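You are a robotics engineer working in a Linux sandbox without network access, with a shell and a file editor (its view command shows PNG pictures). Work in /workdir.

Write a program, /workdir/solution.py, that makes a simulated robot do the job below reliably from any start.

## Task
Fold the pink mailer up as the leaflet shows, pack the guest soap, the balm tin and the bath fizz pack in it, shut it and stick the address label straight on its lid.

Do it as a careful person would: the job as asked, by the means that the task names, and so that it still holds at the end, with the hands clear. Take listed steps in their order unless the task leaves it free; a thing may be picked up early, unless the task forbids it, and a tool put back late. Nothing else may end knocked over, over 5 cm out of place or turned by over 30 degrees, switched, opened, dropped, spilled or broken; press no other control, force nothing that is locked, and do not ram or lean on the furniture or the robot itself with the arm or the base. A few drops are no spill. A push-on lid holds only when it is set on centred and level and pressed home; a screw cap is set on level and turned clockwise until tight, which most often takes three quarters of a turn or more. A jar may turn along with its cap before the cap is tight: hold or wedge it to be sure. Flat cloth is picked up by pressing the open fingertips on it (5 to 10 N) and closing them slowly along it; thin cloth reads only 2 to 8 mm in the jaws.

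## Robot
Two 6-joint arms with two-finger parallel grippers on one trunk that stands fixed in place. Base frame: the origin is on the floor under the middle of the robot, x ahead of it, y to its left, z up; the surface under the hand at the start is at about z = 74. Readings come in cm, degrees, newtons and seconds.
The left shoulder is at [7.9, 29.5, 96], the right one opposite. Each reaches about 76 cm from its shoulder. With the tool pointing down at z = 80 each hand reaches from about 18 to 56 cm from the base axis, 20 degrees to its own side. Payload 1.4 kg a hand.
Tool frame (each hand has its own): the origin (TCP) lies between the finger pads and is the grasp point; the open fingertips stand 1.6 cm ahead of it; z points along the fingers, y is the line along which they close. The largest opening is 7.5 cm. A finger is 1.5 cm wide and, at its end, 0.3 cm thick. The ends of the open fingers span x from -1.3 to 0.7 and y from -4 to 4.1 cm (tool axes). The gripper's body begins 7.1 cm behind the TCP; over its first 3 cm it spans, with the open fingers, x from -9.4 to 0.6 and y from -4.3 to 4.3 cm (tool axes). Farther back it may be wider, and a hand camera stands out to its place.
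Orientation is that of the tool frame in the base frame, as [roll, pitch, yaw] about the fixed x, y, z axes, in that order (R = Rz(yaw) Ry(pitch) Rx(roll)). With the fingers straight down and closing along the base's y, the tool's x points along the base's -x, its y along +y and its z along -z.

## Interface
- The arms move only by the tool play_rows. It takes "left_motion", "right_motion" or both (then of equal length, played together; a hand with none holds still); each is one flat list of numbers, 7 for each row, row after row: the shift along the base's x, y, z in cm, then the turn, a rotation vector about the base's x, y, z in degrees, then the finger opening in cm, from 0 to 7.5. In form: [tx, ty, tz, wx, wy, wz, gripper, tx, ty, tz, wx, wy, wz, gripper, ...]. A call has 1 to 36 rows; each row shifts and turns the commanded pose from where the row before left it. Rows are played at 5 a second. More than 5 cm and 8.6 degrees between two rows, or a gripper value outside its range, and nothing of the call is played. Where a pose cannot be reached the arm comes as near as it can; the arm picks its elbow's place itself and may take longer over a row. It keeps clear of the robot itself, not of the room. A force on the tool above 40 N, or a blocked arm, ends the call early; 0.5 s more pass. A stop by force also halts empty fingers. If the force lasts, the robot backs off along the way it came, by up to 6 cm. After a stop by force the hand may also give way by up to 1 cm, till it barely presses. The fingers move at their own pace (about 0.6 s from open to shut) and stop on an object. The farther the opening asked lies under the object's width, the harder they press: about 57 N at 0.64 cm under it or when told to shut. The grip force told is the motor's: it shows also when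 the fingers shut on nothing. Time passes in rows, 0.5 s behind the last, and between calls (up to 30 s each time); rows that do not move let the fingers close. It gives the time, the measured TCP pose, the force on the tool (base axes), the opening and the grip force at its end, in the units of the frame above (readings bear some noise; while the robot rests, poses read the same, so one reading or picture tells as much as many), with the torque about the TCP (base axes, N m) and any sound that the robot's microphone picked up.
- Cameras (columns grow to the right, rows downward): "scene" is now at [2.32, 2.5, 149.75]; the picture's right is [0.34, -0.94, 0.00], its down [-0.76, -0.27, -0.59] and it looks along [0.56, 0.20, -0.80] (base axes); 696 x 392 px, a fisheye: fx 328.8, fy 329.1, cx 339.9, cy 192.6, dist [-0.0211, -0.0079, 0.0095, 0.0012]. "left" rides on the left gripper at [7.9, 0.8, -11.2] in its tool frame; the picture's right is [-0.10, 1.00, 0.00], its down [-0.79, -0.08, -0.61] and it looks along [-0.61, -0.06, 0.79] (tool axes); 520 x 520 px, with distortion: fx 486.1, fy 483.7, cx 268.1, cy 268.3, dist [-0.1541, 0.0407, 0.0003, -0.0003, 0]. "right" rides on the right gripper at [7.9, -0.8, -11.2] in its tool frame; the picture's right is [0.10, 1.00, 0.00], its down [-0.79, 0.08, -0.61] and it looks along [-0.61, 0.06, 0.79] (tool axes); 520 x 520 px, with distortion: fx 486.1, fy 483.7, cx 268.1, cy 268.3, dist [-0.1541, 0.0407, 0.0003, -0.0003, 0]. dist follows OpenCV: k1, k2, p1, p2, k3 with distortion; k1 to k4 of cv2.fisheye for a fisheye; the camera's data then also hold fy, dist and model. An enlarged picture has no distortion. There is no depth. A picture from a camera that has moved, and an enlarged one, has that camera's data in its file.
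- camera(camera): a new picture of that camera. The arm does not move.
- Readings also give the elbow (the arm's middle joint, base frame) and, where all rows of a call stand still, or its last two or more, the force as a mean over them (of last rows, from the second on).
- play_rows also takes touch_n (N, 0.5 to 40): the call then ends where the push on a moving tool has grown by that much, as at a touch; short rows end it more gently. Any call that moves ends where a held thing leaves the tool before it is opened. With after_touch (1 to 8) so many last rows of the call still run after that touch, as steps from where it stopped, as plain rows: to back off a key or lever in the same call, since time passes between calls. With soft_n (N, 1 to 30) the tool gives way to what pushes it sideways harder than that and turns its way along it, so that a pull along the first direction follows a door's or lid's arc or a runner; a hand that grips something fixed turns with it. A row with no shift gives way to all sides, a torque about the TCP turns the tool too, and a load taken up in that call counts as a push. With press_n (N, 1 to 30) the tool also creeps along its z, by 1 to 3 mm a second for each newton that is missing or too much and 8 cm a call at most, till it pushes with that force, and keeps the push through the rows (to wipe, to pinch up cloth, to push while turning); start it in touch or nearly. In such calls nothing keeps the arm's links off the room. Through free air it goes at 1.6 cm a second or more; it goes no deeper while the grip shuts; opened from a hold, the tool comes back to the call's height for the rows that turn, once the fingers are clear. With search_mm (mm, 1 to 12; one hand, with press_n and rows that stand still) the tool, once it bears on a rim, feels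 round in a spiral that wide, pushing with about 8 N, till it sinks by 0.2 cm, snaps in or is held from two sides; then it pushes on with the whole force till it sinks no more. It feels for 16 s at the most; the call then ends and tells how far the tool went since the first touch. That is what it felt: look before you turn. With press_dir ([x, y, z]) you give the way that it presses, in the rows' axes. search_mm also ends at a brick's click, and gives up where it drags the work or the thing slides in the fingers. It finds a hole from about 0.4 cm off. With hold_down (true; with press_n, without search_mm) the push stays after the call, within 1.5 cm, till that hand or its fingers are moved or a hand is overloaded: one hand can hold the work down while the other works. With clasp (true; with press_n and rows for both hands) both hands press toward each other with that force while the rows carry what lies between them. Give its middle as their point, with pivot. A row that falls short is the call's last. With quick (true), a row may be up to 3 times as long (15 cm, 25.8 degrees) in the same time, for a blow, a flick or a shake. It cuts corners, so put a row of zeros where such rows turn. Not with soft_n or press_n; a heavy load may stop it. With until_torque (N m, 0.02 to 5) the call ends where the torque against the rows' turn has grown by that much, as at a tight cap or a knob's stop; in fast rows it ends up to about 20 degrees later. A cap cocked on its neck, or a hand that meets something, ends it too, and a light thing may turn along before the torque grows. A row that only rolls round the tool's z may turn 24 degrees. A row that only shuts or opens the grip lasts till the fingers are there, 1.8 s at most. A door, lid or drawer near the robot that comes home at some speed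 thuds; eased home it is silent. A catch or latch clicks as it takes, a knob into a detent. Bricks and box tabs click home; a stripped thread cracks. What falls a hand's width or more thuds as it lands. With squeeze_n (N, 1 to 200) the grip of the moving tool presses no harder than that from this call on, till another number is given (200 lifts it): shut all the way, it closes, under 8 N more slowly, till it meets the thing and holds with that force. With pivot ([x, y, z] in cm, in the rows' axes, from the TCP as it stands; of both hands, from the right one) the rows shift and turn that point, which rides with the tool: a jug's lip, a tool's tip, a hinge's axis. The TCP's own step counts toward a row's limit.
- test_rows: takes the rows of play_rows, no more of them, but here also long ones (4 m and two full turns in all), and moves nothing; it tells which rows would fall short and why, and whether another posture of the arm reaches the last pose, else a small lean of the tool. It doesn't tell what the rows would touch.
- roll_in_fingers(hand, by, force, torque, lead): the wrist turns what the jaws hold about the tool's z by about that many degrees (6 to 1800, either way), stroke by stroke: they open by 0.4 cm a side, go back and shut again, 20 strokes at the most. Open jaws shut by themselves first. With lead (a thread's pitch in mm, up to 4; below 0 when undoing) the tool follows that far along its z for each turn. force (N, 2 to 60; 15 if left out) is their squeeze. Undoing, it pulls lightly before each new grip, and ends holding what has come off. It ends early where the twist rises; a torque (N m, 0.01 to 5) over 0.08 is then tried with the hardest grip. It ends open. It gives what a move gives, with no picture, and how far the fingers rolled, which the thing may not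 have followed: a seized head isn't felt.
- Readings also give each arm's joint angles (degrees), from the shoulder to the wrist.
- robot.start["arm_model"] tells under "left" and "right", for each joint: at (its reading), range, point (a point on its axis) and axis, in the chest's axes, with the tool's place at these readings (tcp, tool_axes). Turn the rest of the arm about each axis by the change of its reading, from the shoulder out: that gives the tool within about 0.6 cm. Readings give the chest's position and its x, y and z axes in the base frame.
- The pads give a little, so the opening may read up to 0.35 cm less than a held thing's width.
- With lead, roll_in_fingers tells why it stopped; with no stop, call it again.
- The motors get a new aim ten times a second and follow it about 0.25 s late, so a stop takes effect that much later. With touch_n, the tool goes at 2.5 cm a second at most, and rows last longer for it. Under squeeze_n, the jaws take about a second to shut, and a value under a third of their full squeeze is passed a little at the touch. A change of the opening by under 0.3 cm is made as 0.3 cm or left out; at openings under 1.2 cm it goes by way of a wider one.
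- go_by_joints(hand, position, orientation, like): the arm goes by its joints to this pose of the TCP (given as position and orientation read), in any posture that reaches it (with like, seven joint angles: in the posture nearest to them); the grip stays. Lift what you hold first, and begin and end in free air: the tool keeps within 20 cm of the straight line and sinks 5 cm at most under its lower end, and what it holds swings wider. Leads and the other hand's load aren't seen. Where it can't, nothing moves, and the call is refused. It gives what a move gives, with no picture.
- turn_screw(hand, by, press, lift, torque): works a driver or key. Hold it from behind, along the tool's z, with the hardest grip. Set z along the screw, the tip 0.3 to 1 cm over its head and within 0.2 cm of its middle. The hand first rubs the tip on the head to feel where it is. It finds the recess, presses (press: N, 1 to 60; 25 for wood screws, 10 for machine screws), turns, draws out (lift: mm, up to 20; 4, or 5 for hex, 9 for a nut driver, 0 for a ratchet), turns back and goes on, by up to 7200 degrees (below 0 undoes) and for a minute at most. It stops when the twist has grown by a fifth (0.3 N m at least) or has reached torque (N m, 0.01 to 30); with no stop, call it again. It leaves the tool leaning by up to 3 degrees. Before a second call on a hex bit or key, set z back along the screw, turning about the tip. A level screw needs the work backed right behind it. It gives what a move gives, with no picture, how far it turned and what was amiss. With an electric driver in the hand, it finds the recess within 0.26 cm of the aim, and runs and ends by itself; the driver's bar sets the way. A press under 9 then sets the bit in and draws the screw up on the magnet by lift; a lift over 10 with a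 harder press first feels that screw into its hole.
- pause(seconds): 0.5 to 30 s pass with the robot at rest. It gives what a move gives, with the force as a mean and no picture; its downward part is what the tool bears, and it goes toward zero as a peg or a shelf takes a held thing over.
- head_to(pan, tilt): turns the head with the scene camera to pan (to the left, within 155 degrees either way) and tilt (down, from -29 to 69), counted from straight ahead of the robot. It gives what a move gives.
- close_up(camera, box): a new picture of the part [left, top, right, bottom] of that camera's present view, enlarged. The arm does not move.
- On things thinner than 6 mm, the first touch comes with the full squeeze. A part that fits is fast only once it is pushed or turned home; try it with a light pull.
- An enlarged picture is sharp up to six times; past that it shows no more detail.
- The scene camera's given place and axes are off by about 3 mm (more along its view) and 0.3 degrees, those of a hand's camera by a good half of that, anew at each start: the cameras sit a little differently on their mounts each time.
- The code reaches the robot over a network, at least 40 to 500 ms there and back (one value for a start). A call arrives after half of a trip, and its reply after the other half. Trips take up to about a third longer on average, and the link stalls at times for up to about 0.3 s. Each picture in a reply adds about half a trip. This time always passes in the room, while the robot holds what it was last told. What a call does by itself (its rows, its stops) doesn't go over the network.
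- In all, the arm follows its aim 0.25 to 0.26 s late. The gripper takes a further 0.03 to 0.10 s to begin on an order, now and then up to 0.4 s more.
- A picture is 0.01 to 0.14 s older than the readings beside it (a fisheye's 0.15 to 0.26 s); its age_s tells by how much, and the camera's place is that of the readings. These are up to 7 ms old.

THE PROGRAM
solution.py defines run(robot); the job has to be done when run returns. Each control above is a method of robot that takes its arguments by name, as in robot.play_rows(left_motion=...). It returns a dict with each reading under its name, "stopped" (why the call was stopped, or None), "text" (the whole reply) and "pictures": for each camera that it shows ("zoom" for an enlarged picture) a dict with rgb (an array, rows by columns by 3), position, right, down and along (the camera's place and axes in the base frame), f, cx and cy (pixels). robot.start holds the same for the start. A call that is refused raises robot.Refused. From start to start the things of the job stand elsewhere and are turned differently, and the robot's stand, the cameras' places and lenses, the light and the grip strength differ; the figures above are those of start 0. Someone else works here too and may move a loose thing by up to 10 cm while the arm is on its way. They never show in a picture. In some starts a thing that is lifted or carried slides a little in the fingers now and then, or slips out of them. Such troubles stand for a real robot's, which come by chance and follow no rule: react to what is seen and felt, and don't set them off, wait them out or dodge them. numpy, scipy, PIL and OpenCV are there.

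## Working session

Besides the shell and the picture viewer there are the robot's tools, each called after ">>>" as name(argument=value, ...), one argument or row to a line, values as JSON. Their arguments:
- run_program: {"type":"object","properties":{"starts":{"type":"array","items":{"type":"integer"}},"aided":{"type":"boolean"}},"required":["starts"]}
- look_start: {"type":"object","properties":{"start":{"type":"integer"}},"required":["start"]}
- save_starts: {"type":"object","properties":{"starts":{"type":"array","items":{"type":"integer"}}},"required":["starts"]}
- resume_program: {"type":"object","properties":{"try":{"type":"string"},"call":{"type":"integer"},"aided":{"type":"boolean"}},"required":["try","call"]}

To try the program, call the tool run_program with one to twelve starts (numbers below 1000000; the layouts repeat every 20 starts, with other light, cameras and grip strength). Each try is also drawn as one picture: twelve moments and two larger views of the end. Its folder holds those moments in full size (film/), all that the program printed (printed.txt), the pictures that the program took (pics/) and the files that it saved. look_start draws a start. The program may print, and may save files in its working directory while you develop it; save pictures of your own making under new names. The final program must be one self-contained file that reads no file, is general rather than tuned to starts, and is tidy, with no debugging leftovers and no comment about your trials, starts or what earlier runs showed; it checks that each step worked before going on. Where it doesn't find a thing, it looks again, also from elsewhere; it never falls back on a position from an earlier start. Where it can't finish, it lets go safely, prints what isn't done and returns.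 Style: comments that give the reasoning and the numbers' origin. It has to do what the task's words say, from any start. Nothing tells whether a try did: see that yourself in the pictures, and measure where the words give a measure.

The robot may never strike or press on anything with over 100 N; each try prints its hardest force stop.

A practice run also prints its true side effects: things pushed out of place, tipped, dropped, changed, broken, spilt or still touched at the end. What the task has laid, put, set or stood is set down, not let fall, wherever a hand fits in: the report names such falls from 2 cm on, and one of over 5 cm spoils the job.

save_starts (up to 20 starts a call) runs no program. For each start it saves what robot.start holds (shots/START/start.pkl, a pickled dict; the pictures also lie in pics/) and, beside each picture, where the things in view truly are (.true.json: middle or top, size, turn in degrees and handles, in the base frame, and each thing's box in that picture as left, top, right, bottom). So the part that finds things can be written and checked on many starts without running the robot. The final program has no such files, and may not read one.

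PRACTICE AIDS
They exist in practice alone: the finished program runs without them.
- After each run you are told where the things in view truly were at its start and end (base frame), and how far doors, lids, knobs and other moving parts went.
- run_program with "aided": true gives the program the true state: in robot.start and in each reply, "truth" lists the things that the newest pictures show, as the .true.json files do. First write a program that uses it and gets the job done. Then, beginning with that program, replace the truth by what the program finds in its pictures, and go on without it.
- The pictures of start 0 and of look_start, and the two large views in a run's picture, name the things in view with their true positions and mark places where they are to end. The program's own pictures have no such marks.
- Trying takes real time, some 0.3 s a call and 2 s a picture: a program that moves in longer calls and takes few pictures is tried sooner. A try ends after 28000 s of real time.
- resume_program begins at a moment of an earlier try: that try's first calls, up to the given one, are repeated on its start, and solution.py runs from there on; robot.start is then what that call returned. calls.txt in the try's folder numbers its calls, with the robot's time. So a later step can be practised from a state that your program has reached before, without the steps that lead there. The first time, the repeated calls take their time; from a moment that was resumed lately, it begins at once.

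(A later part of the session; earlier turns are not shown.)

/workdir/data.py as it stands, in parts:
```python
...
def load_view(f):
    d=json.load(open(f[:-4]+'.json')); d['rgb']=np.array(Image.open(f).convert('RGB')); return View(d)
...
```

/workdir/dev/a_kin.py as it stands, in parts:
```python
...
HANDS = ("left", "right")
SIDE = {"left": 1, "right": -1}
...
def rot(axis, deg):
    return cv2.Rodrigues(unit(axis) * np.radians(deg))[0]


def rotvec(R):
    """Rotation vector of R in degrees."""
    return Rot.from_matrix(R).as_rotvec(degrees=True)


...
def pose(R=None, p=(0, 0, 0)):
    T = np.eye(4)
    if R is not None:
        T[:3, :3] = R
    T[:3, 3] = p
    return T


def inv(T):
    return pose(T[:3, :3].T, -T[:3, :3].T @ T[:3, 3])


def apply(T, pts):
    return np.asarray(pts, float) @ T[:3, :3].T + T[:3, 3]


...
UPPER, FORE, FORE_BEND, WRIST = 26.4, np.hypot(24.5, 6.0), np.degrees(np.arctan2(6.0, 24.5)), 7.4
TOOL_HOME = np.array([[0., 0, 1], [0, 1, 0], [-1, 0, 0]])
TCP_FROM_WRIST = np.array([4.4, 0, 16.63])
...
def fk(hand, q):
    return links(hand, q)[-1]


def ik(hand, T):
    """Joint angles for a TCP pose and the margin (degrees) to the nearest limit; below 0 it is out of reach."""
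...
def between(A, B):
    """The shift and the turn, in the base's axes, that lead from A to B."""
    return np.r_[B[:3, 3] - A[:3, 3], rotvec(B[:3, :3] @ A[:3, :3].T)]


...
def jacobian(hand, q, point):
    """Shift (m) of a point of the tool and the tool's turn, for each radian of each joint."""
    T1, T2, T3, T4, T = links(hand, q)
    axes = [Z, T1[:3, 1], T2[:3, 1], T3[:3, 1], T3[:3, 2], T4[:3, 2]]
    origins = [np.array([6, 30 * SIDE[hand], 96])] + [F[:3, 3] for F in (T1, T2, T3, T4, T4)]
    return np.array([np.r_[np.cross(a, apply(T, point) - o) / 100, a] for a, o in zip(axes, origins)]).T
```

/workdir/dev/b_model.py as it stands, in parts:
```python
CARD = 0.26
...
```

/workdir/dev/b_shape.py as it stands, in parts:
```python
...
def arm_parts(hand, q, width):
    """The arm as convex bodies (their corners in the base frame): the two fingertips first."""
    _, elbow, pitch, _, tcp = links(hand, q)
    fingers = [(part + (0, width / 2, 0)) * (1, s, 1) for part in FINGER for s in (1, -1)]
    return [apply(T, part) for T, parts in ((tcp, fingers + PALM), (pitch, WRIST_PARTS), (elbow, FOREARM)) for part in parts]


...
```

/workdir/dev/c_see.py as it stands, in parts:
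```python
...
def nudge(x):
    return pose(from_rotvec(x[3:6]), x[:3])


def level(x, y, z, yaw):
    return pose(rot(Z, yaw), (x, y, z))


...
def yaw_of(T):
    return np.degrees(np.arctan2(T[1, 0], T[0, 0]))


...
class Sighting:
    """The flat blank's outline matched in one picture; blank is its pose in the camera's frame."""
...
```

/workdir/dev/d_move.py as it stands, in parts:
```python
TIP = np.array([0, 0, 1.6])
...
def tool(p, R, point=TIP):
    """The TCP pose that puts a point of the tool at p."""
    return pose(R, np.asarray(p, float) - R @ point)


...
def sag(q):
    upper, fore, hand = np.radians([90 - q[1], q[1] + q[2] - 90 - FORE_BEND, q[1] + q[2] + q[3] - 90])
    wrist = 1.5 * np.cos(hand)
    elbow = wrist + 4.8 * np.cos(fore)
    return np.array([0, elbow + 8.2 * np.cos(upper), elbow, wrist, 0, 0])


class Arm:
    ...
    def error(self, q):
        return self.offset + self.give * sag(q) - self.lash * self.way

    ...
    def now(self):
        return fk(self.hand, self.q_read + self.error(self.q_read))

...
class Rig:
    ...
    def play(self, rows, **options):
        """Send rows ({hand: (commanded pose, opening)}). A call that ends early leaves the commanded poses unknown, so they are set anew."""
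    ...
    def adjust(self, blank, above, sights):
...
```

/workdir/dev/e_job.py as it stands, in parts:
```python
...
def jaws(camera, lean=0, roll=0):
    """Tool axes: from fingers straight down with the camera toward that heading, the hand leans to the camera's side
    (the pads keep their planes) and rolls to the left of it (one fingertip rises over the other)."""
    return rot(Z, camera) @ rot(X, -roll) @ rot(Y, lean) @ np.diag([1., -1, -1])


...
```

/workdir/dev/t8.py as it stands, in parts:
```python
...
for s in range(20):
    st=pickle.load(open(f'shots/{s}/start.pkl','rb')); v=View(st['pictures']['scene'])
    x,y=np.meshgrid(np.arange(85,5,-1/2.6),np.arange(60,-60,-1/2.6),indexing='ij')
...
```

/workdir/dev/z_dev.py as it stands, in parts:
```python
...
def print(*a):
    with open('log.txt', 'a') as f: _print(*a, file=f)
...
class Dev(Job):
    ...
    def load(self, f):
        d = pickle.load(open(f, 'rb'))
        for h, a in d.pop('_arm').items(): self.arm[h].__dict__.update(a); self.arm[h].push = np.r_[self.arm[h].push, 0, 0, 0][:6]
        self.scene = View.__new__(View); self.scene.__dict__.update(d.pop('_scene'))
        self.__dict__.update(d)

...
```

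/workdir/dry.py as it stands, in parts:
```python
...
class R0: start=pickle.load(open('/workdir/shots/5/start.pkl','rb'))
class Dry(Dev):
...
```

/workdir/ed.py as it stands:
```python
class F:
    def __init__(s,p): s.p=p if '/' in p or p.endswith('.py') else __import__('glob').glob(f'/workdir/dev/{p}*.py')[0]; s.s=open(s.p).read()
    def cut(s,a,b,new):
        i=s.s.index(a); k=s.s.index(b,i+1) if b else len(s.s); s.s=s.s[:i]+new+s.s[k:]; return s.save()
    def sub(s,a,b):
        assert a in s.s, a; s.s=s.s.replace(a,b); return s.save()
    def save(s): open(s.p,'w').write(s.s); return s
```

View /workdir/pics/m.png

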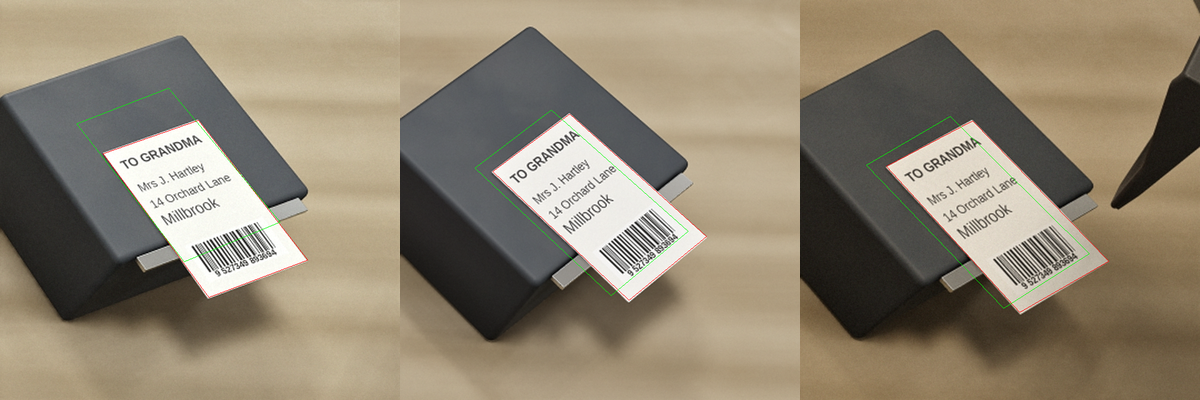

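```bash
cd /workdir && cat dev/a_kin.py | sed -n 50,122p; cat terr.py | head -30; ls -d runs/09[6-9]* runs/10* | tr '\n' ' '; for r in runs/097* runs/099*; do ls $r/truths.jsonl $r/arms.pkl 2>/dev/null | wc -l; done | tr '\n' ' '
```

```text
    R = rot(axis, deg)
    return pose(R, np.asarray(point) - R @ point)


UPPER, FORE, FORE_BEND, WRIST = 26.4, np.hypot(24.5, 6.0), np.degrees(np.arctan2(6.0, 24.5)), 7.4
TOOL_HOME = np.array([[0., 0, 1], [0, 1, 0], [-1, 0, 0]])
TCP_FROM_WRIST = np.array([4.4, 0, 16.63])
LOW = np.array([-140., -88, 2, -88, -88, -118])
HIGH = np.array([140., 118, 175, 88, 88, 118])


def links(hand, q):
    """Frames at the shoulder, elbow, wrist pitch, wrist centre and TCP."""
    T1 = pose(rot(Z, q[0]), (6, 30 * SIDE[hand], 96)) @ pose(rot(Y, q[1]), (2, 0, 0))
    T2 = T1 @ pose(rot(Y, q[2] - 90), (0, 0, UPPER))
    T3 = T2 @ pose(rot(Y, q[3]), (24.5, 0, 6))
    T4 = T3 @ pose(rot(Z, q[4]) @ rot(X, q[5]) @ TOOL_HOME, (WRIST, 0, 0))
    return T1, T2, T3, T4, T4 @ pose(p=TCP_FROM_WRIST)


def fk(hand, q):
    return links(hand, q)[-1]


def ik(hand, T):
    """Joint angles for a TCP pose and the margin (degrees) to the nearest limit; below 0 it is out of reach."""
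    R = T[:3, :3]
    w = T[:3, 3] - R @ TCP_FROM_WRIST - (6, 30 * SIDE[hand], 96)
    q1 = np.degrees(np.arctan2(w[1], w[0]))
    M = rot(Z, -q1) @ R @ TOOL_HOME.T
    pitch = np.arctan2(-M[2, 0], M[0, 0])
    if pitch < -np.pi / 2:
        pitch += 2 * np.pi
    q5 = np.degrees(np.arcsin(np.clip(M[1, 0], -1, 1)))
    q6 = np.degrees(np.arctan2(-M[1, 2], M[1, 1]))
    r, h = np.hypot(w[0], w[1]) - 2 - WRIST * np.cos(pitch), w[2] + WRIST * np.sin(pitch)
    d = np.hypot(r, h)
    bend = np.degrees(np.arccos(np.clip((d * d - UPPER ** 2 - FORE ** 2) / (2 * UPPER * FORE), -1, 1)))
    q2 = np.degrees(np.arctan2(r, h) - np.arccos(np.clip((d * d + UPPER ** 2 - FORE ** 2) / (2 * UPPER * d), -1, 1)))
    q3 = bend + FORE_BEND
    q = np.array([q1, q2, q3, np.degrees(pitch) - q2 - q3 + 90, q5, q6])
    return q, min((q - LOW).min(), (HIGH - q).min(), 5 * (UPPER + FORE - 0.5 - d))


def read_joints(hand, reply):
    a, s = reply[hand + "_joint angles"], SIDE[hand]
    return np.array([-s * a[0], a[1], a[3], a[4], s * (a[5] - 90), -s * a[6]])


def read_pose(hand, reply):
    return pose(Rot.from_euler("xyz", reply[hand + "_orientation"], degrees=True).as_matrix(), reply[hand + "_position"])


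def between(A, B):
    """The shift and the turn, in the base's axes, that lead from A to B."""
    return np.r_[B[:3, 3] - A[:3, 3], rotvec(B[:3, :3] @ A[:3, :3].T)]


def blend(A, B, t):
    return pose(from_rotvec(t * rotvec(B[:3, :3] @ A[:3, :3].T)) @ A[:3, :3], (1 - t) * A[:3, 3] + t * B[:3, 3])


def aim(heading, tilt, roll=0):
    """Tool axes: the fingers point down, leaning by tilt toward heading; at roll 0 the camera is on the near side."""
    return rot(Z, heading) @ rot(Y, -tilt) @ rot(Z, roll) @ np.diag([-1., 1, -1])


def jacobian(hand, q, point):
    """Shift (m) of a point of the tool and the tool's turn, for each radian of each joint."""
    T1, T2, T3, T4, T = links(hand, q)
    axes = [Z, T1[:3, 1], T2[:3, 1], T3[:3, 1], T3[:3, 2], T4[:3, 2]]
    origins = [np.array([6, 30 * SIDE[hand], 96])] + [F[:3, 3] for F in (T1, T2, T3, T4, T4)]
    return np.array([np.r_[np.cross(a, apply(T, point) - o) / 100, a] for a, o in zip(axes, origins)]).T
"""hand error relative to the tracked box, from contacts"""
import sys,re,glob,numpy as np
np.set_printoptions(precision=1,suppress=True)
def vec(s): return np.array(s.split(),float)
for d in sorted(sum((glob.glob(f'/workdir/runs/{a}*') for a in sys.argv[1:]),[])):
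    T=[];U=[];V={'l':[],'r':[]};Zs={'l':[],'r':[]}; box=None; ang={}; pw=0
    for l in open(d+'/log.txt'):
        b=re.search(r'box\[(.*?)\] (-?\d+)/(\d+)',l)
        if b: box=(vec(b[1]),float(b[2]),int(b[3])); ang={k:int(v) for k,v in re.findall(r'(\w+)=(-?\d+)',l)}
        if re.match(r'\d+ @ ',l) and b and box[2]==0: T.append(box[0][:2])
        m=re.match(r'\d+ ([lr])\[(.*?)\].* f\[(.*?)\] w([\d.]+)/(\d+)',l)
        if not m or box is None: continue
        p=vec(m[2])-(*box[0][:2],0); a=np.radians(box[1]); p[:2]=p[0]*np.cos(a)+p[1]*np.sin(a),-p[0]*np.sin(a)+p[1]*np.cos(a); F=ang.get('F',0); w=float(m[4])
        if 72<F<125 and 2<w<4.9 and p[0]<-2 and p[2]<4 and ang.get('B',99)<45 and not ang.get('RFe',0)>20: U.append(p[0]+(p[2]-.13)/np.tan(np.radians(F))+.13/np.sin(np.radians(F))+5.65)
        if w==.2 and pw==3.5: V[m[1]].append(p[1]-8.48*np.sign(p[1]))
        if w==2 and -9<vec(m[3])[2]<-4 and p[2]<.8 and not F: Zs[m[1]].append(p[2]-.26)
        pw=w
    t=np.median(T,0); f=lambda x,o=0: f'{np.median(x)+o:5.1f}' if len(x) else '    -'
    print(f'{d[14:]:13} truth-track',t,' hand reads too far: u(r)',f(U,t[0]),' v(l)',f(V['l'],t[1]),' v(r)',f(V['r'],t[1]),' z',f(Zs['l']),f(Zs['r']))
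runs/096_start0 runs/096_start19 runs/096_start2 runs/096_start8 runs/097_start19 runs/098_start0 runs/099_start12 runs/099_start13 runs/099_start18 runs/099_start19 runs/099_start3 runs/099_start5 runs/099_start7 runs/099_start8 runs/100_start11 runs/100_start3 runs/100_start5 runs/100_start8 runs/101_start0 runs/101_start10 runs/101_start11 runs/101_start17 runs/101_start3 runs/101_start5 runs/101_start8 runs/101_start9 runs/102_start5 2 2 2 2 2 2 2 2 2 
```

```bash
cd /workdir && cat > /tmp/cal0.py <<'E'
exec(open('/workdir/data.py').read())
out={}
for d in sorted(glob.glob('runs/09[6-9]*')+glob.glob('runs/10[01]*'))[::-1]:
    s=int(d.split('start')[1])
    if s in out or not os.path.exists(d+'/ck_calibrate.pkl'): continue
    D=pickle.load(open(d+'/ck_calibrate.pkl','rb')); blank=D['box']; t=D['truth']['pink mailer']
    arms=[]
    with open(d+'/arms.pkl','rb') as f:
        while len(arms)<40:
            try: arms.append(pickle.load(f))
            except EOFError: break
    above=None; sights=[]
    for n,p,_ in map(json.loads,open(d+'/truths.jsonl')):
        if n>=D['ncall']: break
        cam=p[4:-4]; v=load_view(f'{d}/pics/{p}')
        if cam=='zoom' and above is None:
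            S=Sighting(v,inv(v.T)@blank,(25,12,6,4,3)); above=dict(T=v.T,blank=S.blank,information=S.information)
        if cam in HANDS:
            a=Arm.__new__(Arm); a.__dict__.update([x for x in arms if x[0]<n][-1][1][cam]); a.offset=D['_arm'][cam]['offset']
            on=inv(a.read)@v.T; S=Sighting(v,inv(a.now@on)@blank,(60,40,25,15,8,5,4))
            if S.good: sights.append((cam,a.q_read,a.way,on,dict(blank=S.blank,information=S.information)))
    out[s]=dict(above=above,sights=sights,true=level(*t['centre'][:2],74,t['yaw']+90),blank=blank)
    raw=above['T']@above['blank']; c=above['T'][:3,3]; p=c+(raw[:3,3]-c)*(74-c[2])/(raw[2,3]-c[2])
    print(s,len(sights),'raw',(p[:2]-t['centre'][:2]).round(1),round(yaw_of(raw)-t['yaw']-90,1),'z',round(raw[2,3]-74,1),'fit',(blank[:2,3]-t['centre'][:2]).round(1),round(yaw_of(blank)-t['yaw']-90,1),D['_arm']['left']['offset'].round(1),D['_arm']['right']['offset'].round(1),round(D['dev_fit'][1],2))
pickle.dump(out,open('/workdir/cal.pkl','wb'))
E
python3 /tmp/cal0.py
```

```text
9 12 raw [ 0.3 -0.3] -0.0 z -0.2 fit [ 0.5 -0.7] -0.9 [-1.  -0.8  0.7 -3.3 -0.3 -1.2] [-2.6  0.7 -0.7  1.7  1.8 -1.4] 0.65
8 12 raw [0.6 0.3] -0.4 z -0.4 fit [0.5 0.2] -0.4 [-0.3 -0.3  0.4 -1.4  1.6 -2. ] [-1.4  0.5 -0.1  0.2  2.2  1.6] 0.59
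5 12 raw [ 0.3 -0.5] -0.2 z -0.4 fit [ 0.5 -0.2] -0.3 [-0.3  0.2 -0.3 -0.8  1.3 -2.5] [-0.2  0.5 -0.8 -0.1 -0.5 -2.7] 0.63
3 12 raw [-0.4 -0.5] -0.0 z -0.8 fit [-0.8 -0.5] -1.2 [-1.7 -0.1  0.2  0.   2.   0.5] [-1.9  1.1 -0.4  4.9  0.8 -1.4] 0.63
17 12 raw [0.3 0.3] 0.4 z 0.1 fit [-0.7  0. ] 0.6 [ 1.1  0.5  0.   3.1 -0.6  1.2] [-0.1  0.2  0.1  1.7  0.3 -0.5] 0.67
11 12 raw [0.5 0.3] 0.1 z -0.2 fit [-0.4  0.3] 0.4 [ 1.3  0.6 -0.1  2.5 -0.  -0.9] [ 0.2  0.2 -0.   0.6  0.4 -1.1] 0.7
10 12 raw [-0.3  0.1] 0.2 z -0.3 fit [ 0.  -0.6] -0.4 [-0.5  0.1 -0.4 -0.2  0.1 -0.1] [-1.3  0.2 -0.3  1.6 -0.1 -3.7] 0.68
0 12 raw [0.2 0.2] 0.1 z 0.0 fit [ 0.3 -0.1] 0.0 [ 1.1 -0.1  0.5 -0.1 -1.1 -3.6] [ 0.  -0.3  0.3 -0.6 -1.1  0.7] 0.65
7 11 raw [-0.3  0.2] 0.1 z -0.3 fit [ 0.5 -0.1] 0.3 [ 0.3  0.5 -0.3 -0.2  0.5  0.1] [ 0.8 -0.9  0.5 -1.5 -2.2  0.1] 0.59
19 12 raw [-0.  -0.1] 0.3 z -0.1 fit [ 0.4 -0.3] 0.5 [ 0.5  0.2  0.2 -0.2 -1.  -4. ] [-1.1  0.  -0.1 -0.2  1.3 -1.8] 0.61
18 12 raw [ 0.6 -0.2] 0.2 z -0.1 fit [0.5 0.1] 0.3 [-0.   0.3 -0.3 -0.8  1.   3.1] [ 0.6  0.3 -1.2  0.4 -0.9 -4.2] 0.63
13 12 raw [-0.2 -0.2] 0.3 z -0.3 fit [-0.1 -0.5] 0.2 [ 1.5  0.2  0.2  0.4 -4.2 -0.3] [-0.7 -0.3  0.7 -0.2  0.2 -2. ] 0.47
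12 12 raw [0.  0.3] 0.4 z 0.5 fit [-0.4  0. ] 0.4 [-0.4 -0.1  0.2  1.3  1.8  0.7] [ 0.2  0.3  0.3  1.3 -1.9  1.6] 0.67
2 12 raw [0.4 0.1] 0.3 z 0.1 fit [0.1 0.3] 0.7 [ 0.3  0.5 -0.4  1.1  0.5  4.4] [ 0.8  0.   0.1 -1.1 -1.2  2.9] 0.48
```

```bash
cd /workdir && cat > /tmp/cal1.py <<'E'
exec(open('/workdir/data.py').read())
C=pickle.load(open('cal.pkl','rb'))
def off(A,B): D=inv(A)@B; return np.r_[D[:3,3],rotvec(D[:3,:3])]
def fkx(hand,q,y):
    b=y[18:24]; l=y[24:28]
    T1=pose(p=(6,30*SIDE[hand],96))@nudge(b)@pose(rot(Z,q[0]))@pose(rot(Y,q[1]),(2,0,0))
    T2=T1@pose(rot(Y,q[2]-90),(0,0,UPPER+l[0])); T3=T2@pose(rot(Y,q[3]),(24.5+l[1],0,6))
    return T3@pose(rot(Z,q[4])@rot(X,q[5])@TOOL_HOME,(WRIST+l[2],0,0))@pose(p=TCP_FROM_WRIST+l[3]*Z)
N=34
def res(hand,S,B,y):
    return np.concatenate([off(s['blank'],inv(fkx(hand,q+y[:6]+y[12:18]*sag(q)-(.15+y[28:34])*way,y)@on@nudge(y[6:12]))@B@level(*y[N:N+4])) for h,q,way,on,s in S])
data=[]
for k,c in C.items():
    B=level(*c['true'][:3,3],yaw_of(c['above']['T']@c['above']['blank']))
    for hand in HANDS:
        S=[s for s in c['sights'] if s[0]==hand]; r=res(hand,S,B,np.zeros(N+4)); y=np.zeros(N+4)
        for it in range(2):
            r=res(hand,S,B,y); J=np.array([(res(hand,S,B,y+1e-3*e)-r)/1e-3 for e in np.eye(N+4)]).T; r0=r-J@y
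            if not it: y[:6]=-np.linalg.solve(J[:,:6].T@J[:,:6]+.01*np.eye(6),J[:,:6].T@r0)
        from scipy.linalg import block_diag
        data.append((k,hand,r0,J,block_diag(*[np.linalg.inv(s[-1]['information']) for s in S])))
pickle.dump(data,open('/tmp/lin.pkl','wb'))
E
python3 /tmp/cal1.py; cat > /tmp/cal2.py <<'E'
import pickle,numpy as np
from scipy.optimize import minimize
np.set_printoptions(precision=2,suppress=True,linewidth=200)
data=pickle.load(open('/tmp/lin.pkl','rb')); N=34
groups={'j1':[0],'j2':[1],'j3':[2],'j4':[3],'j5':[4],'j6':[5],'camp':[6,7,8],'camr':[9,10,11],'g2':[13],'g3':[14],'g4':[15],'bp':[18,19,20],'br':[21,22],'len':[24,25,26,27],'lash':list(range(28,34))}
def sig(p):
    s=np.zeros(N+4); s[N:]=.03,.03,.03,.25
    for v,g in zip(p,groups.values()): s[g]=v
    return s
def nll(lp,show=False,free=[]):
    p=np.exp(lp); s=sig(p); tot=0; A=np.eye(len(free))*1e-6; b=np.zeros(len(free))
    for k,h,r,J,Cv in data:
        K=(J*s*s)@J.T+p[-3]**2*Cv+np.diag(np.tile(np.repeat(p[-2:],3),len(r)//6)**2); L=np.linalg.cholesky(K)
        z=np.linalg.solve(L,r); F=np.linalg.solve(L,J[:,free]); tot+=z@z/2+np.log(np.diag(L)).sum(); A+=F.T@F; b+=F.T@z
    m=-np.linalg.solve(A,b) if free else b
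    if show: print(dict(zip(list(groups)+['pix','fp','fr'],p.round(2).tolist())),'\n mean',dict(zip(free,m.round(2).tolist())),'nll',round(tot+b@m/2,1))
    return tot+b@m/2
x0=np.log([1,1,1.5,2,2,4,.15,.2,.04,.08,.4,.1,.1,.1,.05,2,.1,.2])
for free in ([],[13,14,15,28,29,30,31,32,33,36,6,8,10]):
    nll(x0,True,free); x=minimize(nll,x0,args=(False,free),method='L-BFGS-B',options=dict(maxiter=60)).x; nll(x,True,free)
E
OMP_NUM_THREADS=1 python3 /tmp/cal2.py
```

```text
{'j1': 1.0, 'j2': 1.0, 'j3': 1.5, 'j4': 2.0, 'j5': 2.0, 'j6': 4.0, 'camp': 0.15, 'camr': 0.2, 'g2': 0.04, 'g3': 0.08, 'g4': 0.4, 'bp': 0.1, 'br': 0.1, 'len': 0.1, 'lash': 0.05, 'pix': 2.0, 'fp': 0.1, 'fr': 0.2} 
 mean {} nll -741.3
{'j1': 0.55, 'j2': 0.79, 'j3': 0.0, 'j4': 1.54, 'j5': 1.52, 'j6': 2.19, 'camp': 0.2, 'camr': 0.12, 'g2': 0.0, 'g3': 0.0, 'g4': 0.58, 'bp': 0.43, 'br': 0.75, 'len': 0.01, 'lash': 0.05, 'pix': 1.02, 'fp': 0.04, 'fr': 0.08} 
 mean {} nll -1051.9
{'j1': 1.0, 'j2': 1.0, 'j3': 1.5, 'j4': 2.0, 'j5': 2.0, 'j6': 4.0, 'camp': 0.15, 'camr': 0.2, 'g2': 0.04, 'g3': 0.08, 'g4': 0.4, 'bp': 0.1, 'br': 0.1, 'len': 0.1, 'lash': 0.05, 'pix': 2.0, 'fp': 0.1, 'fr': 0.2} 
 mean {13: 0.0, 14: 0.15, 15: 0.61, 28: -0.05, 29: -0.08, 30: -0.15, 31: -0.17, 32: -0.11, 33: -0.05, 36: 0.03, 6: 0.13, 8: -0.19, 10: 0.07} nll -815.0
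{'j1': 0.59, 'j2': 0.33, 'j3': 0.01, 'j4': 1.74, 'j5': 1.56, 'j6': 2.16, 'camp': 0.14, 'camr': 0.11, 'g2': 0.0, 'g3': 0.0, 'g4': 0.0, 'bp': 0.41, 'br': 0.75, 'len': 0.1, 'lash': 0.0, 'pix': 0.94, 'fp': 0.03, 'fr': 0.07} 
 mean {13: 0.05, 14: -0.01, 15: 0.95, 28: -0.01, 29: -0.05, 30: -0.14, 31: -0.21, 32: 0.0, 33: -0.02, 36: 0.28, 6: 0.13, 8: -0.24, 10: 0.08} nll -1297.5
```

```bash
cd /workdir && python3 - <<'E'
import pickle,numpy as np
print({tuple(pickle.load(open(f'shots/{s}/start.pkl','rb'))['chest position'])+tuple(np.ravel(pickle.load(open(f'shots/{s}/start.pkl','rb'))['chest axes'])[[1,2,5]].tolist()) for s in range(0,40,3)})
s=open('/tmp/cal1.py').read()
s=s.replace("N=34\n","""N=42
def extra(hand,q,y):
    Jw=-jacobian(hand,q,np.array([-4.4,0,-16.63]))[2]; Jz=-jacobian(hand,q,np.array([-4.4,0,-6.63]))[2]-Jw; Jx=-jacobian(hand,q,np.array([5.6,0,-16.63]))[2]-Jw
    return 10*np.array([0,0,0,y[34]*Jw[3]+y[35]*Jz[3]+y[36]*Jx[3],y[37]*Jz[4]+y[38]*Jx[4],y[39]*Jx[5]])+np.array([0,0,0,y[40],y[41],0])*np.tanh((Jz+Jw)*100)
""").replace("q+y[:6]+","q+extra(hand,q,y)+y[:6]+")
open('/tmp/cal1.py','w').write(s)
s=open('/tmp/cal2.py').read().replace('N=34','N=42').replace("([],[13,14,15,28,29,30,31,32,33,36,6,8,10])","([13,14,28,29,30,31,32,33,34,35,36,37,38,39,40,41,44,6,7,8,9,10,11],[13,14,28,29,30,31,32,33,34,35,37,6,8],[13,14,15,28,29,30,31,32,33,8])").replace("nll(x0,True,free); ","")
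open('/tmp/cal2.py','w').write(s)
E
python3 /tmp/cal1.py; OMP_NUM_THREADS=1 python3 /tmp/cal2.py
```

```text
{(-0.0, -0.01, 96.0, 0.0004, 0.0, 0.0), (0.02, 0.01, 96.0, 0.0004, 0.0, 0.0), (-0.0, 0.0, 96.0, 0.0, 0.0, 0.0), (-0.01, -0.01, 96.0, 0.0, 0.0, 0.0), (0.0, -0.01, 95.99, 0.0, 0.0, 0.0), (-0.0, -0.01, 96.02, 0.0, 0.0, 0.0), (0.01, -0.02, 96.0, 0.0, 0.0, 0.0), (-0.0, -0.0, 96.01, 0.0, 0.0, 0.0), (-0.0, 0.0, 95.99, 0.0, 0.0, 0.0), (0.01, 0.0, 95.98, 0.0, 0.0, 0.0), (-0.0, 0.01, 96.01, 0.0, 0.0, 0.0), (-0.01, 0.01, 96.01, 0.0, 0.0, 0.0)}
{'j1': 0.58, 'j2': 0.36, 'j3': 0.0, 'j4': 1.74, 'j5': 1.53, 'j6': 2.1, 'camp': 0.12, 'camr': 0.11, 'g2': 0.0, 'g3': 0.0, 'g4': 0.0, 'bp': 0.42, 'br': 0.69, 'len': 0.09, 'lash': 0.0, 'pix': 0.99, 'fp': 0.03, 'fr': 0.06} 
 mean {13: 0.04, 14: -0.01, 28: -0.01, 29: -0.05, 30: -0.13, 31: -0.18, 32: -0.01, 33: -0.06, 34: 1.87, 35: -0.23, 36: -0.31, 37: 0.07, 38: -0.45, 39: 0.24, 40: -0.02, 41: -0.06, 44: 0.18, 6: 0.04, 7: -0.13, 8: -0.11, 9: -0.42, 10: 0.33, 11: -0.34} nll -1332.2
{'j1': 0.59, 'j2': 0.31, 'j3': 0.15, 'j4': 1.7, 'j5': 1.55, 'j6': 2.17, 'camp': 0.14, 'camr': 0.12, 'g2': 0.0, 'g3': 0.0, 'g4': 0.0, 'bp': 0.43, 'br': 0.71, 'len': 0.09, 'lash': 0.0, 'pix': 0.96, 'fp': 0.03, 'fr': 0.07} 
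 mean {13: 0.04, 14: 0.01, 28: -0.02, 29: -0.05, 30: -0.14, 31: -0.2, 32: 0.01, 33: -0.02, 34: 2.31, 35: -0.43, 37: -0.1, 6: 0.14, 8: -0.23} nll -1292.7
{'j1': 0.59, 'j2': 0.33, 'j3': 0.17, 'j4': 1.7, 'j5': 1.55, 'j6': 2.17, 'camp': 0.17, 'camr': 0.12, 'g2': 0.0, 'g3': 0.0, 'g4': 0.0, 'bp': 0.44, 'br': 0.73, 'len': 0.06, 'lash': 0.0, 'pix': 0.95, 'fp': 0.03, 'fr': 0.07} 
 mean {13: 0.04, 14: -0.0, 15: 0.94, 28: -0.02, 29: -0.05, 30: -0.14, 31: -0.2, 32: -0.0, 33: -0.02, 8: -0.2} nll -1280.8
```

```bash
cd /workdir && grep -n "error(\|\.give\|\.lash\|\.offset\|sag(" dev/[a-z]_*.py dev/exp.py *.py | grep -v "^solution" | cut -c1-170; python3 - <<'E'
from ed import F
f=F('d_move')
f.cut('def sag(q):','class Arm:','''def slack(q, way):
    """How far the joints stand off their readings: shoulder and wrist sag with their level reach, and the unloaded joints have play."""
    upper, fore, hand = np.cos(np.radians([90 - q[1], q[1] + q[2] - 90 - FORE_BEND, q[1] + q[2] + q[3] - 90]))
    return np.array([0, 0.33 * upper + 0.2 * fore, 0, 1.4 * hand, 0, 0]) - way * (0.13, 0.1, 0, 0, 0.15, 0.13)


''')
f.sub('self.offset, self.give, self.mount = np.zeros(6), np.zeros(6), np.eye(4)','self.offset, self.stand, self.mount = np.zeros(6), np.eye(4), np.eye(4)')
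f.sub('        self.lash = np.full(6, 0.15)\n','')
f.cut('    def error(self, q):','    @property\n    def goal','''    def motors(self, q):
        """The readings at which the real arm puts its tool where the ideal one does at q."""
        q = ik(self.hand, inv(self.stand) @ fk(self.hand, q))[0]
        return q - self.offset - slack(q, self.way)

''')
f.sub('return fk(self.hand, self.q_read + self.error(self.q_read))','return self.stand @ fk(self.hand, self.q_read + self.offset + slack(self.q_read, self.way))')
f.sub('return arm_parts(self.hand, self.q_read + self.error(self.q_read), self.width)','return arm_parts(self.hand, ik(self.hand, self.now)[0], self.width)')
f.sub('np.clip(q - self.error(q) + self.bias','np.clip(self.motors(q) + self.bias')
f.sub('arm.q_read + arm.error(arm.q_read), np.zeros(6)','ik(arm.hand, arm.now)[0], np.zeros(6)')
f.cut('    def adjust(',None,'''    def adjust(self, blank, above, sights):
        def weights(sight):
            return np.linalg.cholesky(np.linalg.inv(np.linalg.inv(sight.information) + np.diag(np.repeat((0.04, 0.08), 3) ** 2))).T

        def offset(A, B):
            D = inv(A) @ B
            return np.r_[D[:3, 3], rotvec(D[:3, :3])]

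        def adopt(x):
            for arm, y in zip(self.arm.values(), x[10:].reshape(2, -1)):
                shoulder = pose(p=(6, 30 * SIDE[arm.hand], 96))
                arm.offset, arm.mount, arm.stand = y[:6], nudge(y[6:12]), shoulder @ nudge(np.r_[y[12:], 0]) @ inv(shoulder)
            self.table, self.scene_mount = 74 + x[2], nudge(x[4:10])
            return level(blank[0, 3] + x[0], blank[1, 3] + x[1], self.table, yaw_of(blank) + x[3])

        def misfit(x):
            place = adopt(x)
            cameras = [above.view.T @ self.scene_mount]
            cameras += [arm.stand @ fk(arm.hand, q + arm.offset + slack(q, way)) @ on_tool @ arm.mount for arm, q, way, on_tool, _ in sights]
            errors = np.concatenate([W @ offset(sight.blank, inv(camera) @ place) for camera, (sight, W) in zip(cameras, weighted)])
            return np.r_[x / spread, errors / (1 + (errors / 3) ** 2) ** 0.25]

        per_arm = [0.6, 0.35, 0.2, 1.7, 1.6, 2.2] + [0.17, 0.17, 0.25] + [0.13] * 3 + [0.43] * 3 + [0.7] * 2
        spread = np.array([3, 3, 0.1, 5] + [0.25, 0.25, 0.4] + [0.25] * 3 + 2 * per_arm)
        weighted = [(sight, weights(sight)) for sight in [above] + [sight[-1] for sight in sights]]
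        fit = least_squares(misfit, 0 * spread, x_scale=spread, ftol=1e-4)
        self.dev_fit = fit.x, fit.fun[44:].std()  #dev
        return adopt(fit.x)
''')
f.sub('sights.append((hand, arm.q_read','sights.append((arm, arm.q_read').sub('sum(sight[0] == hand for sight in sights) >= 2 for hand in HANDS','sum(sight[0] is arm for sight in sights) >= 3 for arm in self.arm.values()')
F('f_').sub('arm.q_read = arm.q - arm.error(arm.q)','arm.q_read = arm.motors(arm.q)')
E
cat > /tmp/cal3.py <<'E'
exec(open('/workdir/data.py').read())
from types import SimpleNamespace as NS
C=pickle.load(open('cal.pkl','rb'))
def sag(q):
    upper, fore, hand = np.radians([90 - q[1], q[1] + q[2] - 90 - FORE_BEND, q[1] + q[2] + q[3] - 90])
    wrist = 1.5 * np.cos(hand); elbow = wrist + 4.8 * np.cos(fore)
    return np.array([0, elbow + 8.2 * np.cos(upper), elbow, wrist, 0, 0])
DD=[];ZZ=[]
for k,c in C.items():
    j=Dry(R0); t0=time.time(); ab=NS(**c['above'],view=NS(T=c['above']['T']))
    B=j.adjust(c['blank'],ab,[(j.arm[h],q,w,o,NS(**s)) for h,q,w,o,s in c['sights']]); x=j.dev_fit[0]
    print(k,between(c['true'],B)[[0,1,2,5]].round(1),x[4:10].round(1),x[22:27].round(1),x[39:].round(1),round(j.dev_fit[1],2),f'{time.time()-t0:.1f}s')
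    d=sorted(glob.glob(f'runs/09[6-9]*start{k}')+glob.glob(f'runs/10[01]*start{k}'))[-1]; D=pickle.load(open(d+'/ck_calibrate.pkl','rb')); row=[]
    old=lambda h,q,way: fk(h,q+D['_arm'][h]['offset']+D['_arm'][h]['give']*sag(q)-.15*way)
    for h in HANDS:
        s=SIDE[h]
        for p,R in (((41,8*s,76),jaws(180,35)),((34,4*s,77),jaws(90*s,20,25*s)),((48,10*s,86),jaws(90*s,58)),((40,12*s,74),jaws(180,4))):
            q=ik(h,tool(p,R))[0]; a=j.arm[h]; a.q_read=q; row.append(apply(inv(B)@a.now,TIP)-apply(inv(D['box'])@old(h,q,0),TIP))
    DD.append(row); zz={h:[] for h in HANDS}
    with open(d+'/arms.pkl','rb') as f:
        try:
            while 1:
                n,A,b=pickle.load(f)[:3]
                for h in HANDS:
                    if np.allclose(A[h]['push'][:3],(0,0,-7)) and n<100:
                        a=j.arm[h]; a.q_read,a.way=A[h]['q_read'],A[h]['way']; P=TIP+A[h]['push'][3:]; zz[h].append((apply(old(h,a.q_read,a.way),P)[2]-D['table']-CARD,apply(a.now,P)[2]-j.table-CARD))
        except EOFError: pass
    ZZ+=[np.median(z,0) for z in zz.values() if z]
DD=np.array(DD); print(np.c_[DD.mean(0),DD.std(0)]); print('contact z old,new',np.mean(ZZ,0),np.std(ZZ,0))
E
python3 /tmp/cal3.py
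```

```text
dev/d_move.py:47:def sag(q):
dev/d_move.py:62:        self.offset, self.give, self.mount = np.zeros(6), np.zeros(6), np.eye(4)
dev/d_move.py:66:        self.lash = np.full(6, 0.15)
dev/d_move.py:75:    def error(self, q):
dev/d_move.py:76:        return self.offset + self.give * sag(q) - self.lash * self.way
dev/d_move.py:84:        return fk(self.hand, self.q_read + self.error(self.q_read))
dev/d_move.py:88:        return arm_parts(self.hand, self.q_read + self.error(self.q_read), self.width)
dev/d_move.py:105:        aimed = np.clip(q - self.error(q) + self.bias + self.friction * self.way + spring, LOW + 0.3, HIGH - 0.3)
dev/d_move.py:232:                        arm.q, arm.way, arm.push = arm.q_read + arm.error(arm.q_read), np.zeros(6), Push().force
dev/d_move.py:347:                camera = fk(hand, q + y[:6] + y[12:] * sag(q) - self.arm[hand].lash * way) @ on_tool @ nudge(y[6:12])
dev/d_move.py:355:            arm.offset, arm.mount, arm.give = y[:6], nudge(y[6:12]), y[12:]
dev/f_plan.py:256:            arm.q_read = arm.q - arm.error(arm.q)
tlook.py:8:        L=Likeness(v,wood,[p for h,a in j.arm.items() for p in arm_parts(h,a.q_read+a.error(a.q_read),a.width)])
tthing.py:21:        P,share=match_thing(v,wood*.85,name,T,rise=.3,hiding=arm_parts('left',arm.q_read+arm.error(arm.q_read),arm.width)[:4]); print('  ',name,between(T,P).
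9 [ 0.7 -0.4  0.  -0.2] [-0.1  0.2 -0.1  0.4  0.2  0. ] [-0.7  0.1  0.2  0.4 -0.6] [ 1.1 -0.5 -0.1 -0.6 -1. ] 0.62 1.1s
8 [ 0.6  0.3 -0.  -0.2] [ 0.   0.1 -0.5  0.2  0.  -0.2] [ 0.1  0.3 -0.1  0.3 -0.7] [ 0.5 -0.2 -0.1 -0.7 -0.6] 0.74 1.1s
5 [ 0.6 -0.1 -0.  -0.3] [-0.   0.1 -0.4  0.2 -0.2  0.2] [ 0.  -0.1  0.   0.4 -0.4] [ 0.4  0.1 -0.2 -0.5 -0.8] 0.83 1.0s
3 [-0.5  0.2  0.  -0.1] [ 0.   0.3 -1.   0.2 -0.4  0.3] [-0.2  0.1 -0.2  0.2 -0.9] [ 1.5  0.  -0.4 -0.2 -0.6] 0.75 2.3s
17 [-0.2 -0.   0.   0.4] [-0.   0.5 -0.2  0.1  0.2 -0.1] [ 0.9  0.2 -0.3  0.5 -1. ] [ 0.5 -0.2 -0.  -0.4 -0.7] 0.69 2.2s
11 [0.1 0.3 0.  0.1] [ 0.   0.5 -0.5  0.1  0.   0. ] [ 1.   0.2 -0.1  0.4 -0.8] [ 0.4 -0.1 -0.1 -0.6 -1. ] 0.79 2.5s
10 [ 0.1 -0.4 -0.   0.1] [-0.1  0.1 -0.3  0.4  0.4 -0.2] [-0.1 -0.1  0.   0.7 -0.9] [ 0.6 -0.2  0.  -0.3 -0.8] 0.73 1.4s
0 [ 0.5  0.1  0.  -0.1] [0.1 0.2 0.1 0.3 0.  0.2] [ 0.2  0.5  0.2  0.7 -0.8] [ 0.1 -0.1 -0.  -0.3 -1. ] 0.71 1.6s
7 [ 0.6 -0.  -0.   0.2] [ 0.1  0.  -0.1  0.7  0.1 -0.1] [ 0.4  0.2  0.1  0.4 -0.7] [-0.3  0.1  0.1 -0.3 -1. ] 0.71 1.4s
19 [ 0.5 -0.2  0.   0.4] [ 0.   0.2  0.   0.5  0.1 -0. ] [0.2 0.4 0.1 0.5 0. ] [ 0.3 -0.3 -0.  -0.6 -0.9] 0.74 1.6s
18 [ 0.5  0.2 -0.   0.2] [ 0.2  0.1 -0.2  0.1 -0.4  0.3] [ 0.2  0.1  0.1  0.7 -1. ] [ 0.2  0.5  0.1 -0.2 -0.2] 0.67 1.3s
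13 [-0.  -0.5  0.   0.1] [-0.1 -0.  -0.2  0.1  0.3 -0. ] [ 0.1  0.2 -0.2  0.3 -0.5] [-0.  -0.4 -0.1 -0.4 -0.6] 0.61 1.1s
12 [-0.1  0.1  0.   0.4] [ 0.   0.4  0.3  0.2  0.1 -0.1] [ 0.4  0.2  0.   0.3 -1. ] [ 0.4 -0.2  0.1 -0.5 -0.9] 0.78 1.2s
2 [ 0.1  0.2 -0.   0.4] [ 0.1  0.   0.  -0.1 -0.1 -0.1] [ 0.4  0.1  0.1  0.6 -0.6] [-0.3  0.1  0.1 -0.2  0.1] 0.67 1.1s
[[ 0.04  0.05  0.04  0.1   0.07  0.1 ]
 [-0.02  0.13 -0.06  0.08  0.05  0.11]
 [ 0.01 -0.06  0.27  0.08  0.13  0.13]
 [ 0.19 -0.01  0.09  0.11  0.11  0.11]
 [ 0.08 -0.06 -0.02  0.08  0.05  0.1 ]
 [ 0.04 -0.17 -0.11  0.06  0.08  0.09]
 [ 0.05  0.09  0.17  0.07  0.1   0.18]
 [ 0.22  0.02  0.02  0.11  0.07  0.12]]
contact z old,new [-0.01  0.02] [0.09 0.09]
```

```bash
cd /workdir && python3 - <<'E'
s=open('/tmp/cal1.py').read()
s=s.replace("N=42\n","""N=54
def sag(q):
    upper, fore, hand = np.radians([90 - q[1], q[1] + q[2] - 90 - FORE_BEND, q[1] + q[2] + q[3] - 90])
    wrist = 1.5 * np.cos(hand); elbow = wrist + 4.8 * np.cos(fore)
    return np.array([0, elbow + 8.2 * np.cos(upper), elbow, wrist, 0, 0])
""").replace("q+extra(","q+y[42:48]*q/57+y[48:54]*np.cos(np.radians(q))+extra(")
s=s.replace("        from scipy","        if hand=='right': J[:,[0,4,5,6,10,11,19,21,48,52,53]]*=-1\n        from scipy")
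open('/tmp/cal1.py','w').write(s)
s=open('/tmp/cal2.py').read().replace('N=42','N=54').replace("'g2':[13],'g3':[14],'g4':[15]","'s1':[42,43,44],'s4':[45,46,47],'c4':[51,52,53]").replace(".04,.08,.4,.1,.1,.1,.05,2,.1,.2",".2,.2,.2,.3,.5,.1,.05,1,.04,.08")
s=s[:s.index('for free in')]+'''
free=[]; x=x0
for it in range(12):
    sc=sorted((nll(x,False,free+[k]),k) for k in range(N+4) if k not in free); free+=[sc[0][1]]; print([(round(a),k) for a,k in sc[:4]])
    if it%3==0 or it==11: x=minimize(nll,np.maximum(x,-3.5),args=(False,free),method='L-BFGS-B',options=dict(maxiter=25)).x
    if it in (6,11): nll(x,True,free)
'''
open('/tmp/cal2.py','w').write(s)
E
python3 /tmp/cal1.py; OMP_NUM_THREADS=1 python3 /tmp/cal2.py
```

```text
[(-970, 22), (-965, 30), (-960, 38), (-959, 29)]
[(-1098, 36), (-1097, 30), (-1095, 52), (-1095, 15)]
[(-1133, 30), (-1120, 52), (-1113, 8), (-1112, 1)]
[(-1167, 31), (-1151, 52), (-1148, 1), (-1146, 8)]
[(-1236, 29), (-1230, 52), (-1225, 24), (-1222, 1)]
[(-1259, 24), (-1258, 35), (-1258, 34), (-1258, 15)]
[(-1271, 53), (-1271, 52), (-1271, 21), (-1270, 15)]
{'j1': 0.55, 'j2': 0.63, 'j3': 0.03, 'j4': 1.81, 'j5': 1.51, 'j6': 2.17, 'camp': 0.21, 'camr': 0.12, 's1': 0.04, 's4': 0.02, 'c4': 0.0, 'bp': 0.49, 'br': 0.38, 'len': 0.0, 'lash': 0.0, 'pix': 0.9, 'fp': 0.03, 'fr': 0.06} 
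 mean {22: -0.82, 36: 0.15, 30: -0.15, 31: -0.14, 29: -0.06, 24: 0.31, 53: -0.07} nll -1297.0
[(-1310, 21), (-1310, 52), (-1309, 20), (-1309, 56)]
[(-1322, 15), (-1322, 34), (-1321, 52), (-1320, 20)]
[(-1333, 52), (-1333, 28), (-1331, 1), (-1330, 7)]
[(-1353, 1), (-1348, 7), (-1347, 8), (-1347, 20)]
[(-1361, 8), (-1361, 37), (-1360, 46), (-1360, 7)]
{'j1': 0.57, 'j2': 0.0, 'j3': 0.03, 'j4': 1.73, 'j5': 1.46, 'j6': 2.2, 'camp': 0.18, 'camr': 0.12, 's1': 0.01, 's4': 0.03, 'c4': 0.0, 'bp': 0.44, 'br': 0.18, 'len': 0.06, 'lash': 0.0, 'pix': 0.96, 'fp': 0.03, 'fr': 0.06} 
 mean {22: -1.01, 36: 0.04, 30: -0.14, 31: -0.18, 29: -0.06, 24: 0.15, 53: -0.06, 21: 0.33, 15: 0.59, 52: -0.49, 1: 0.8, 8: -0.19} nll -1376.1
```

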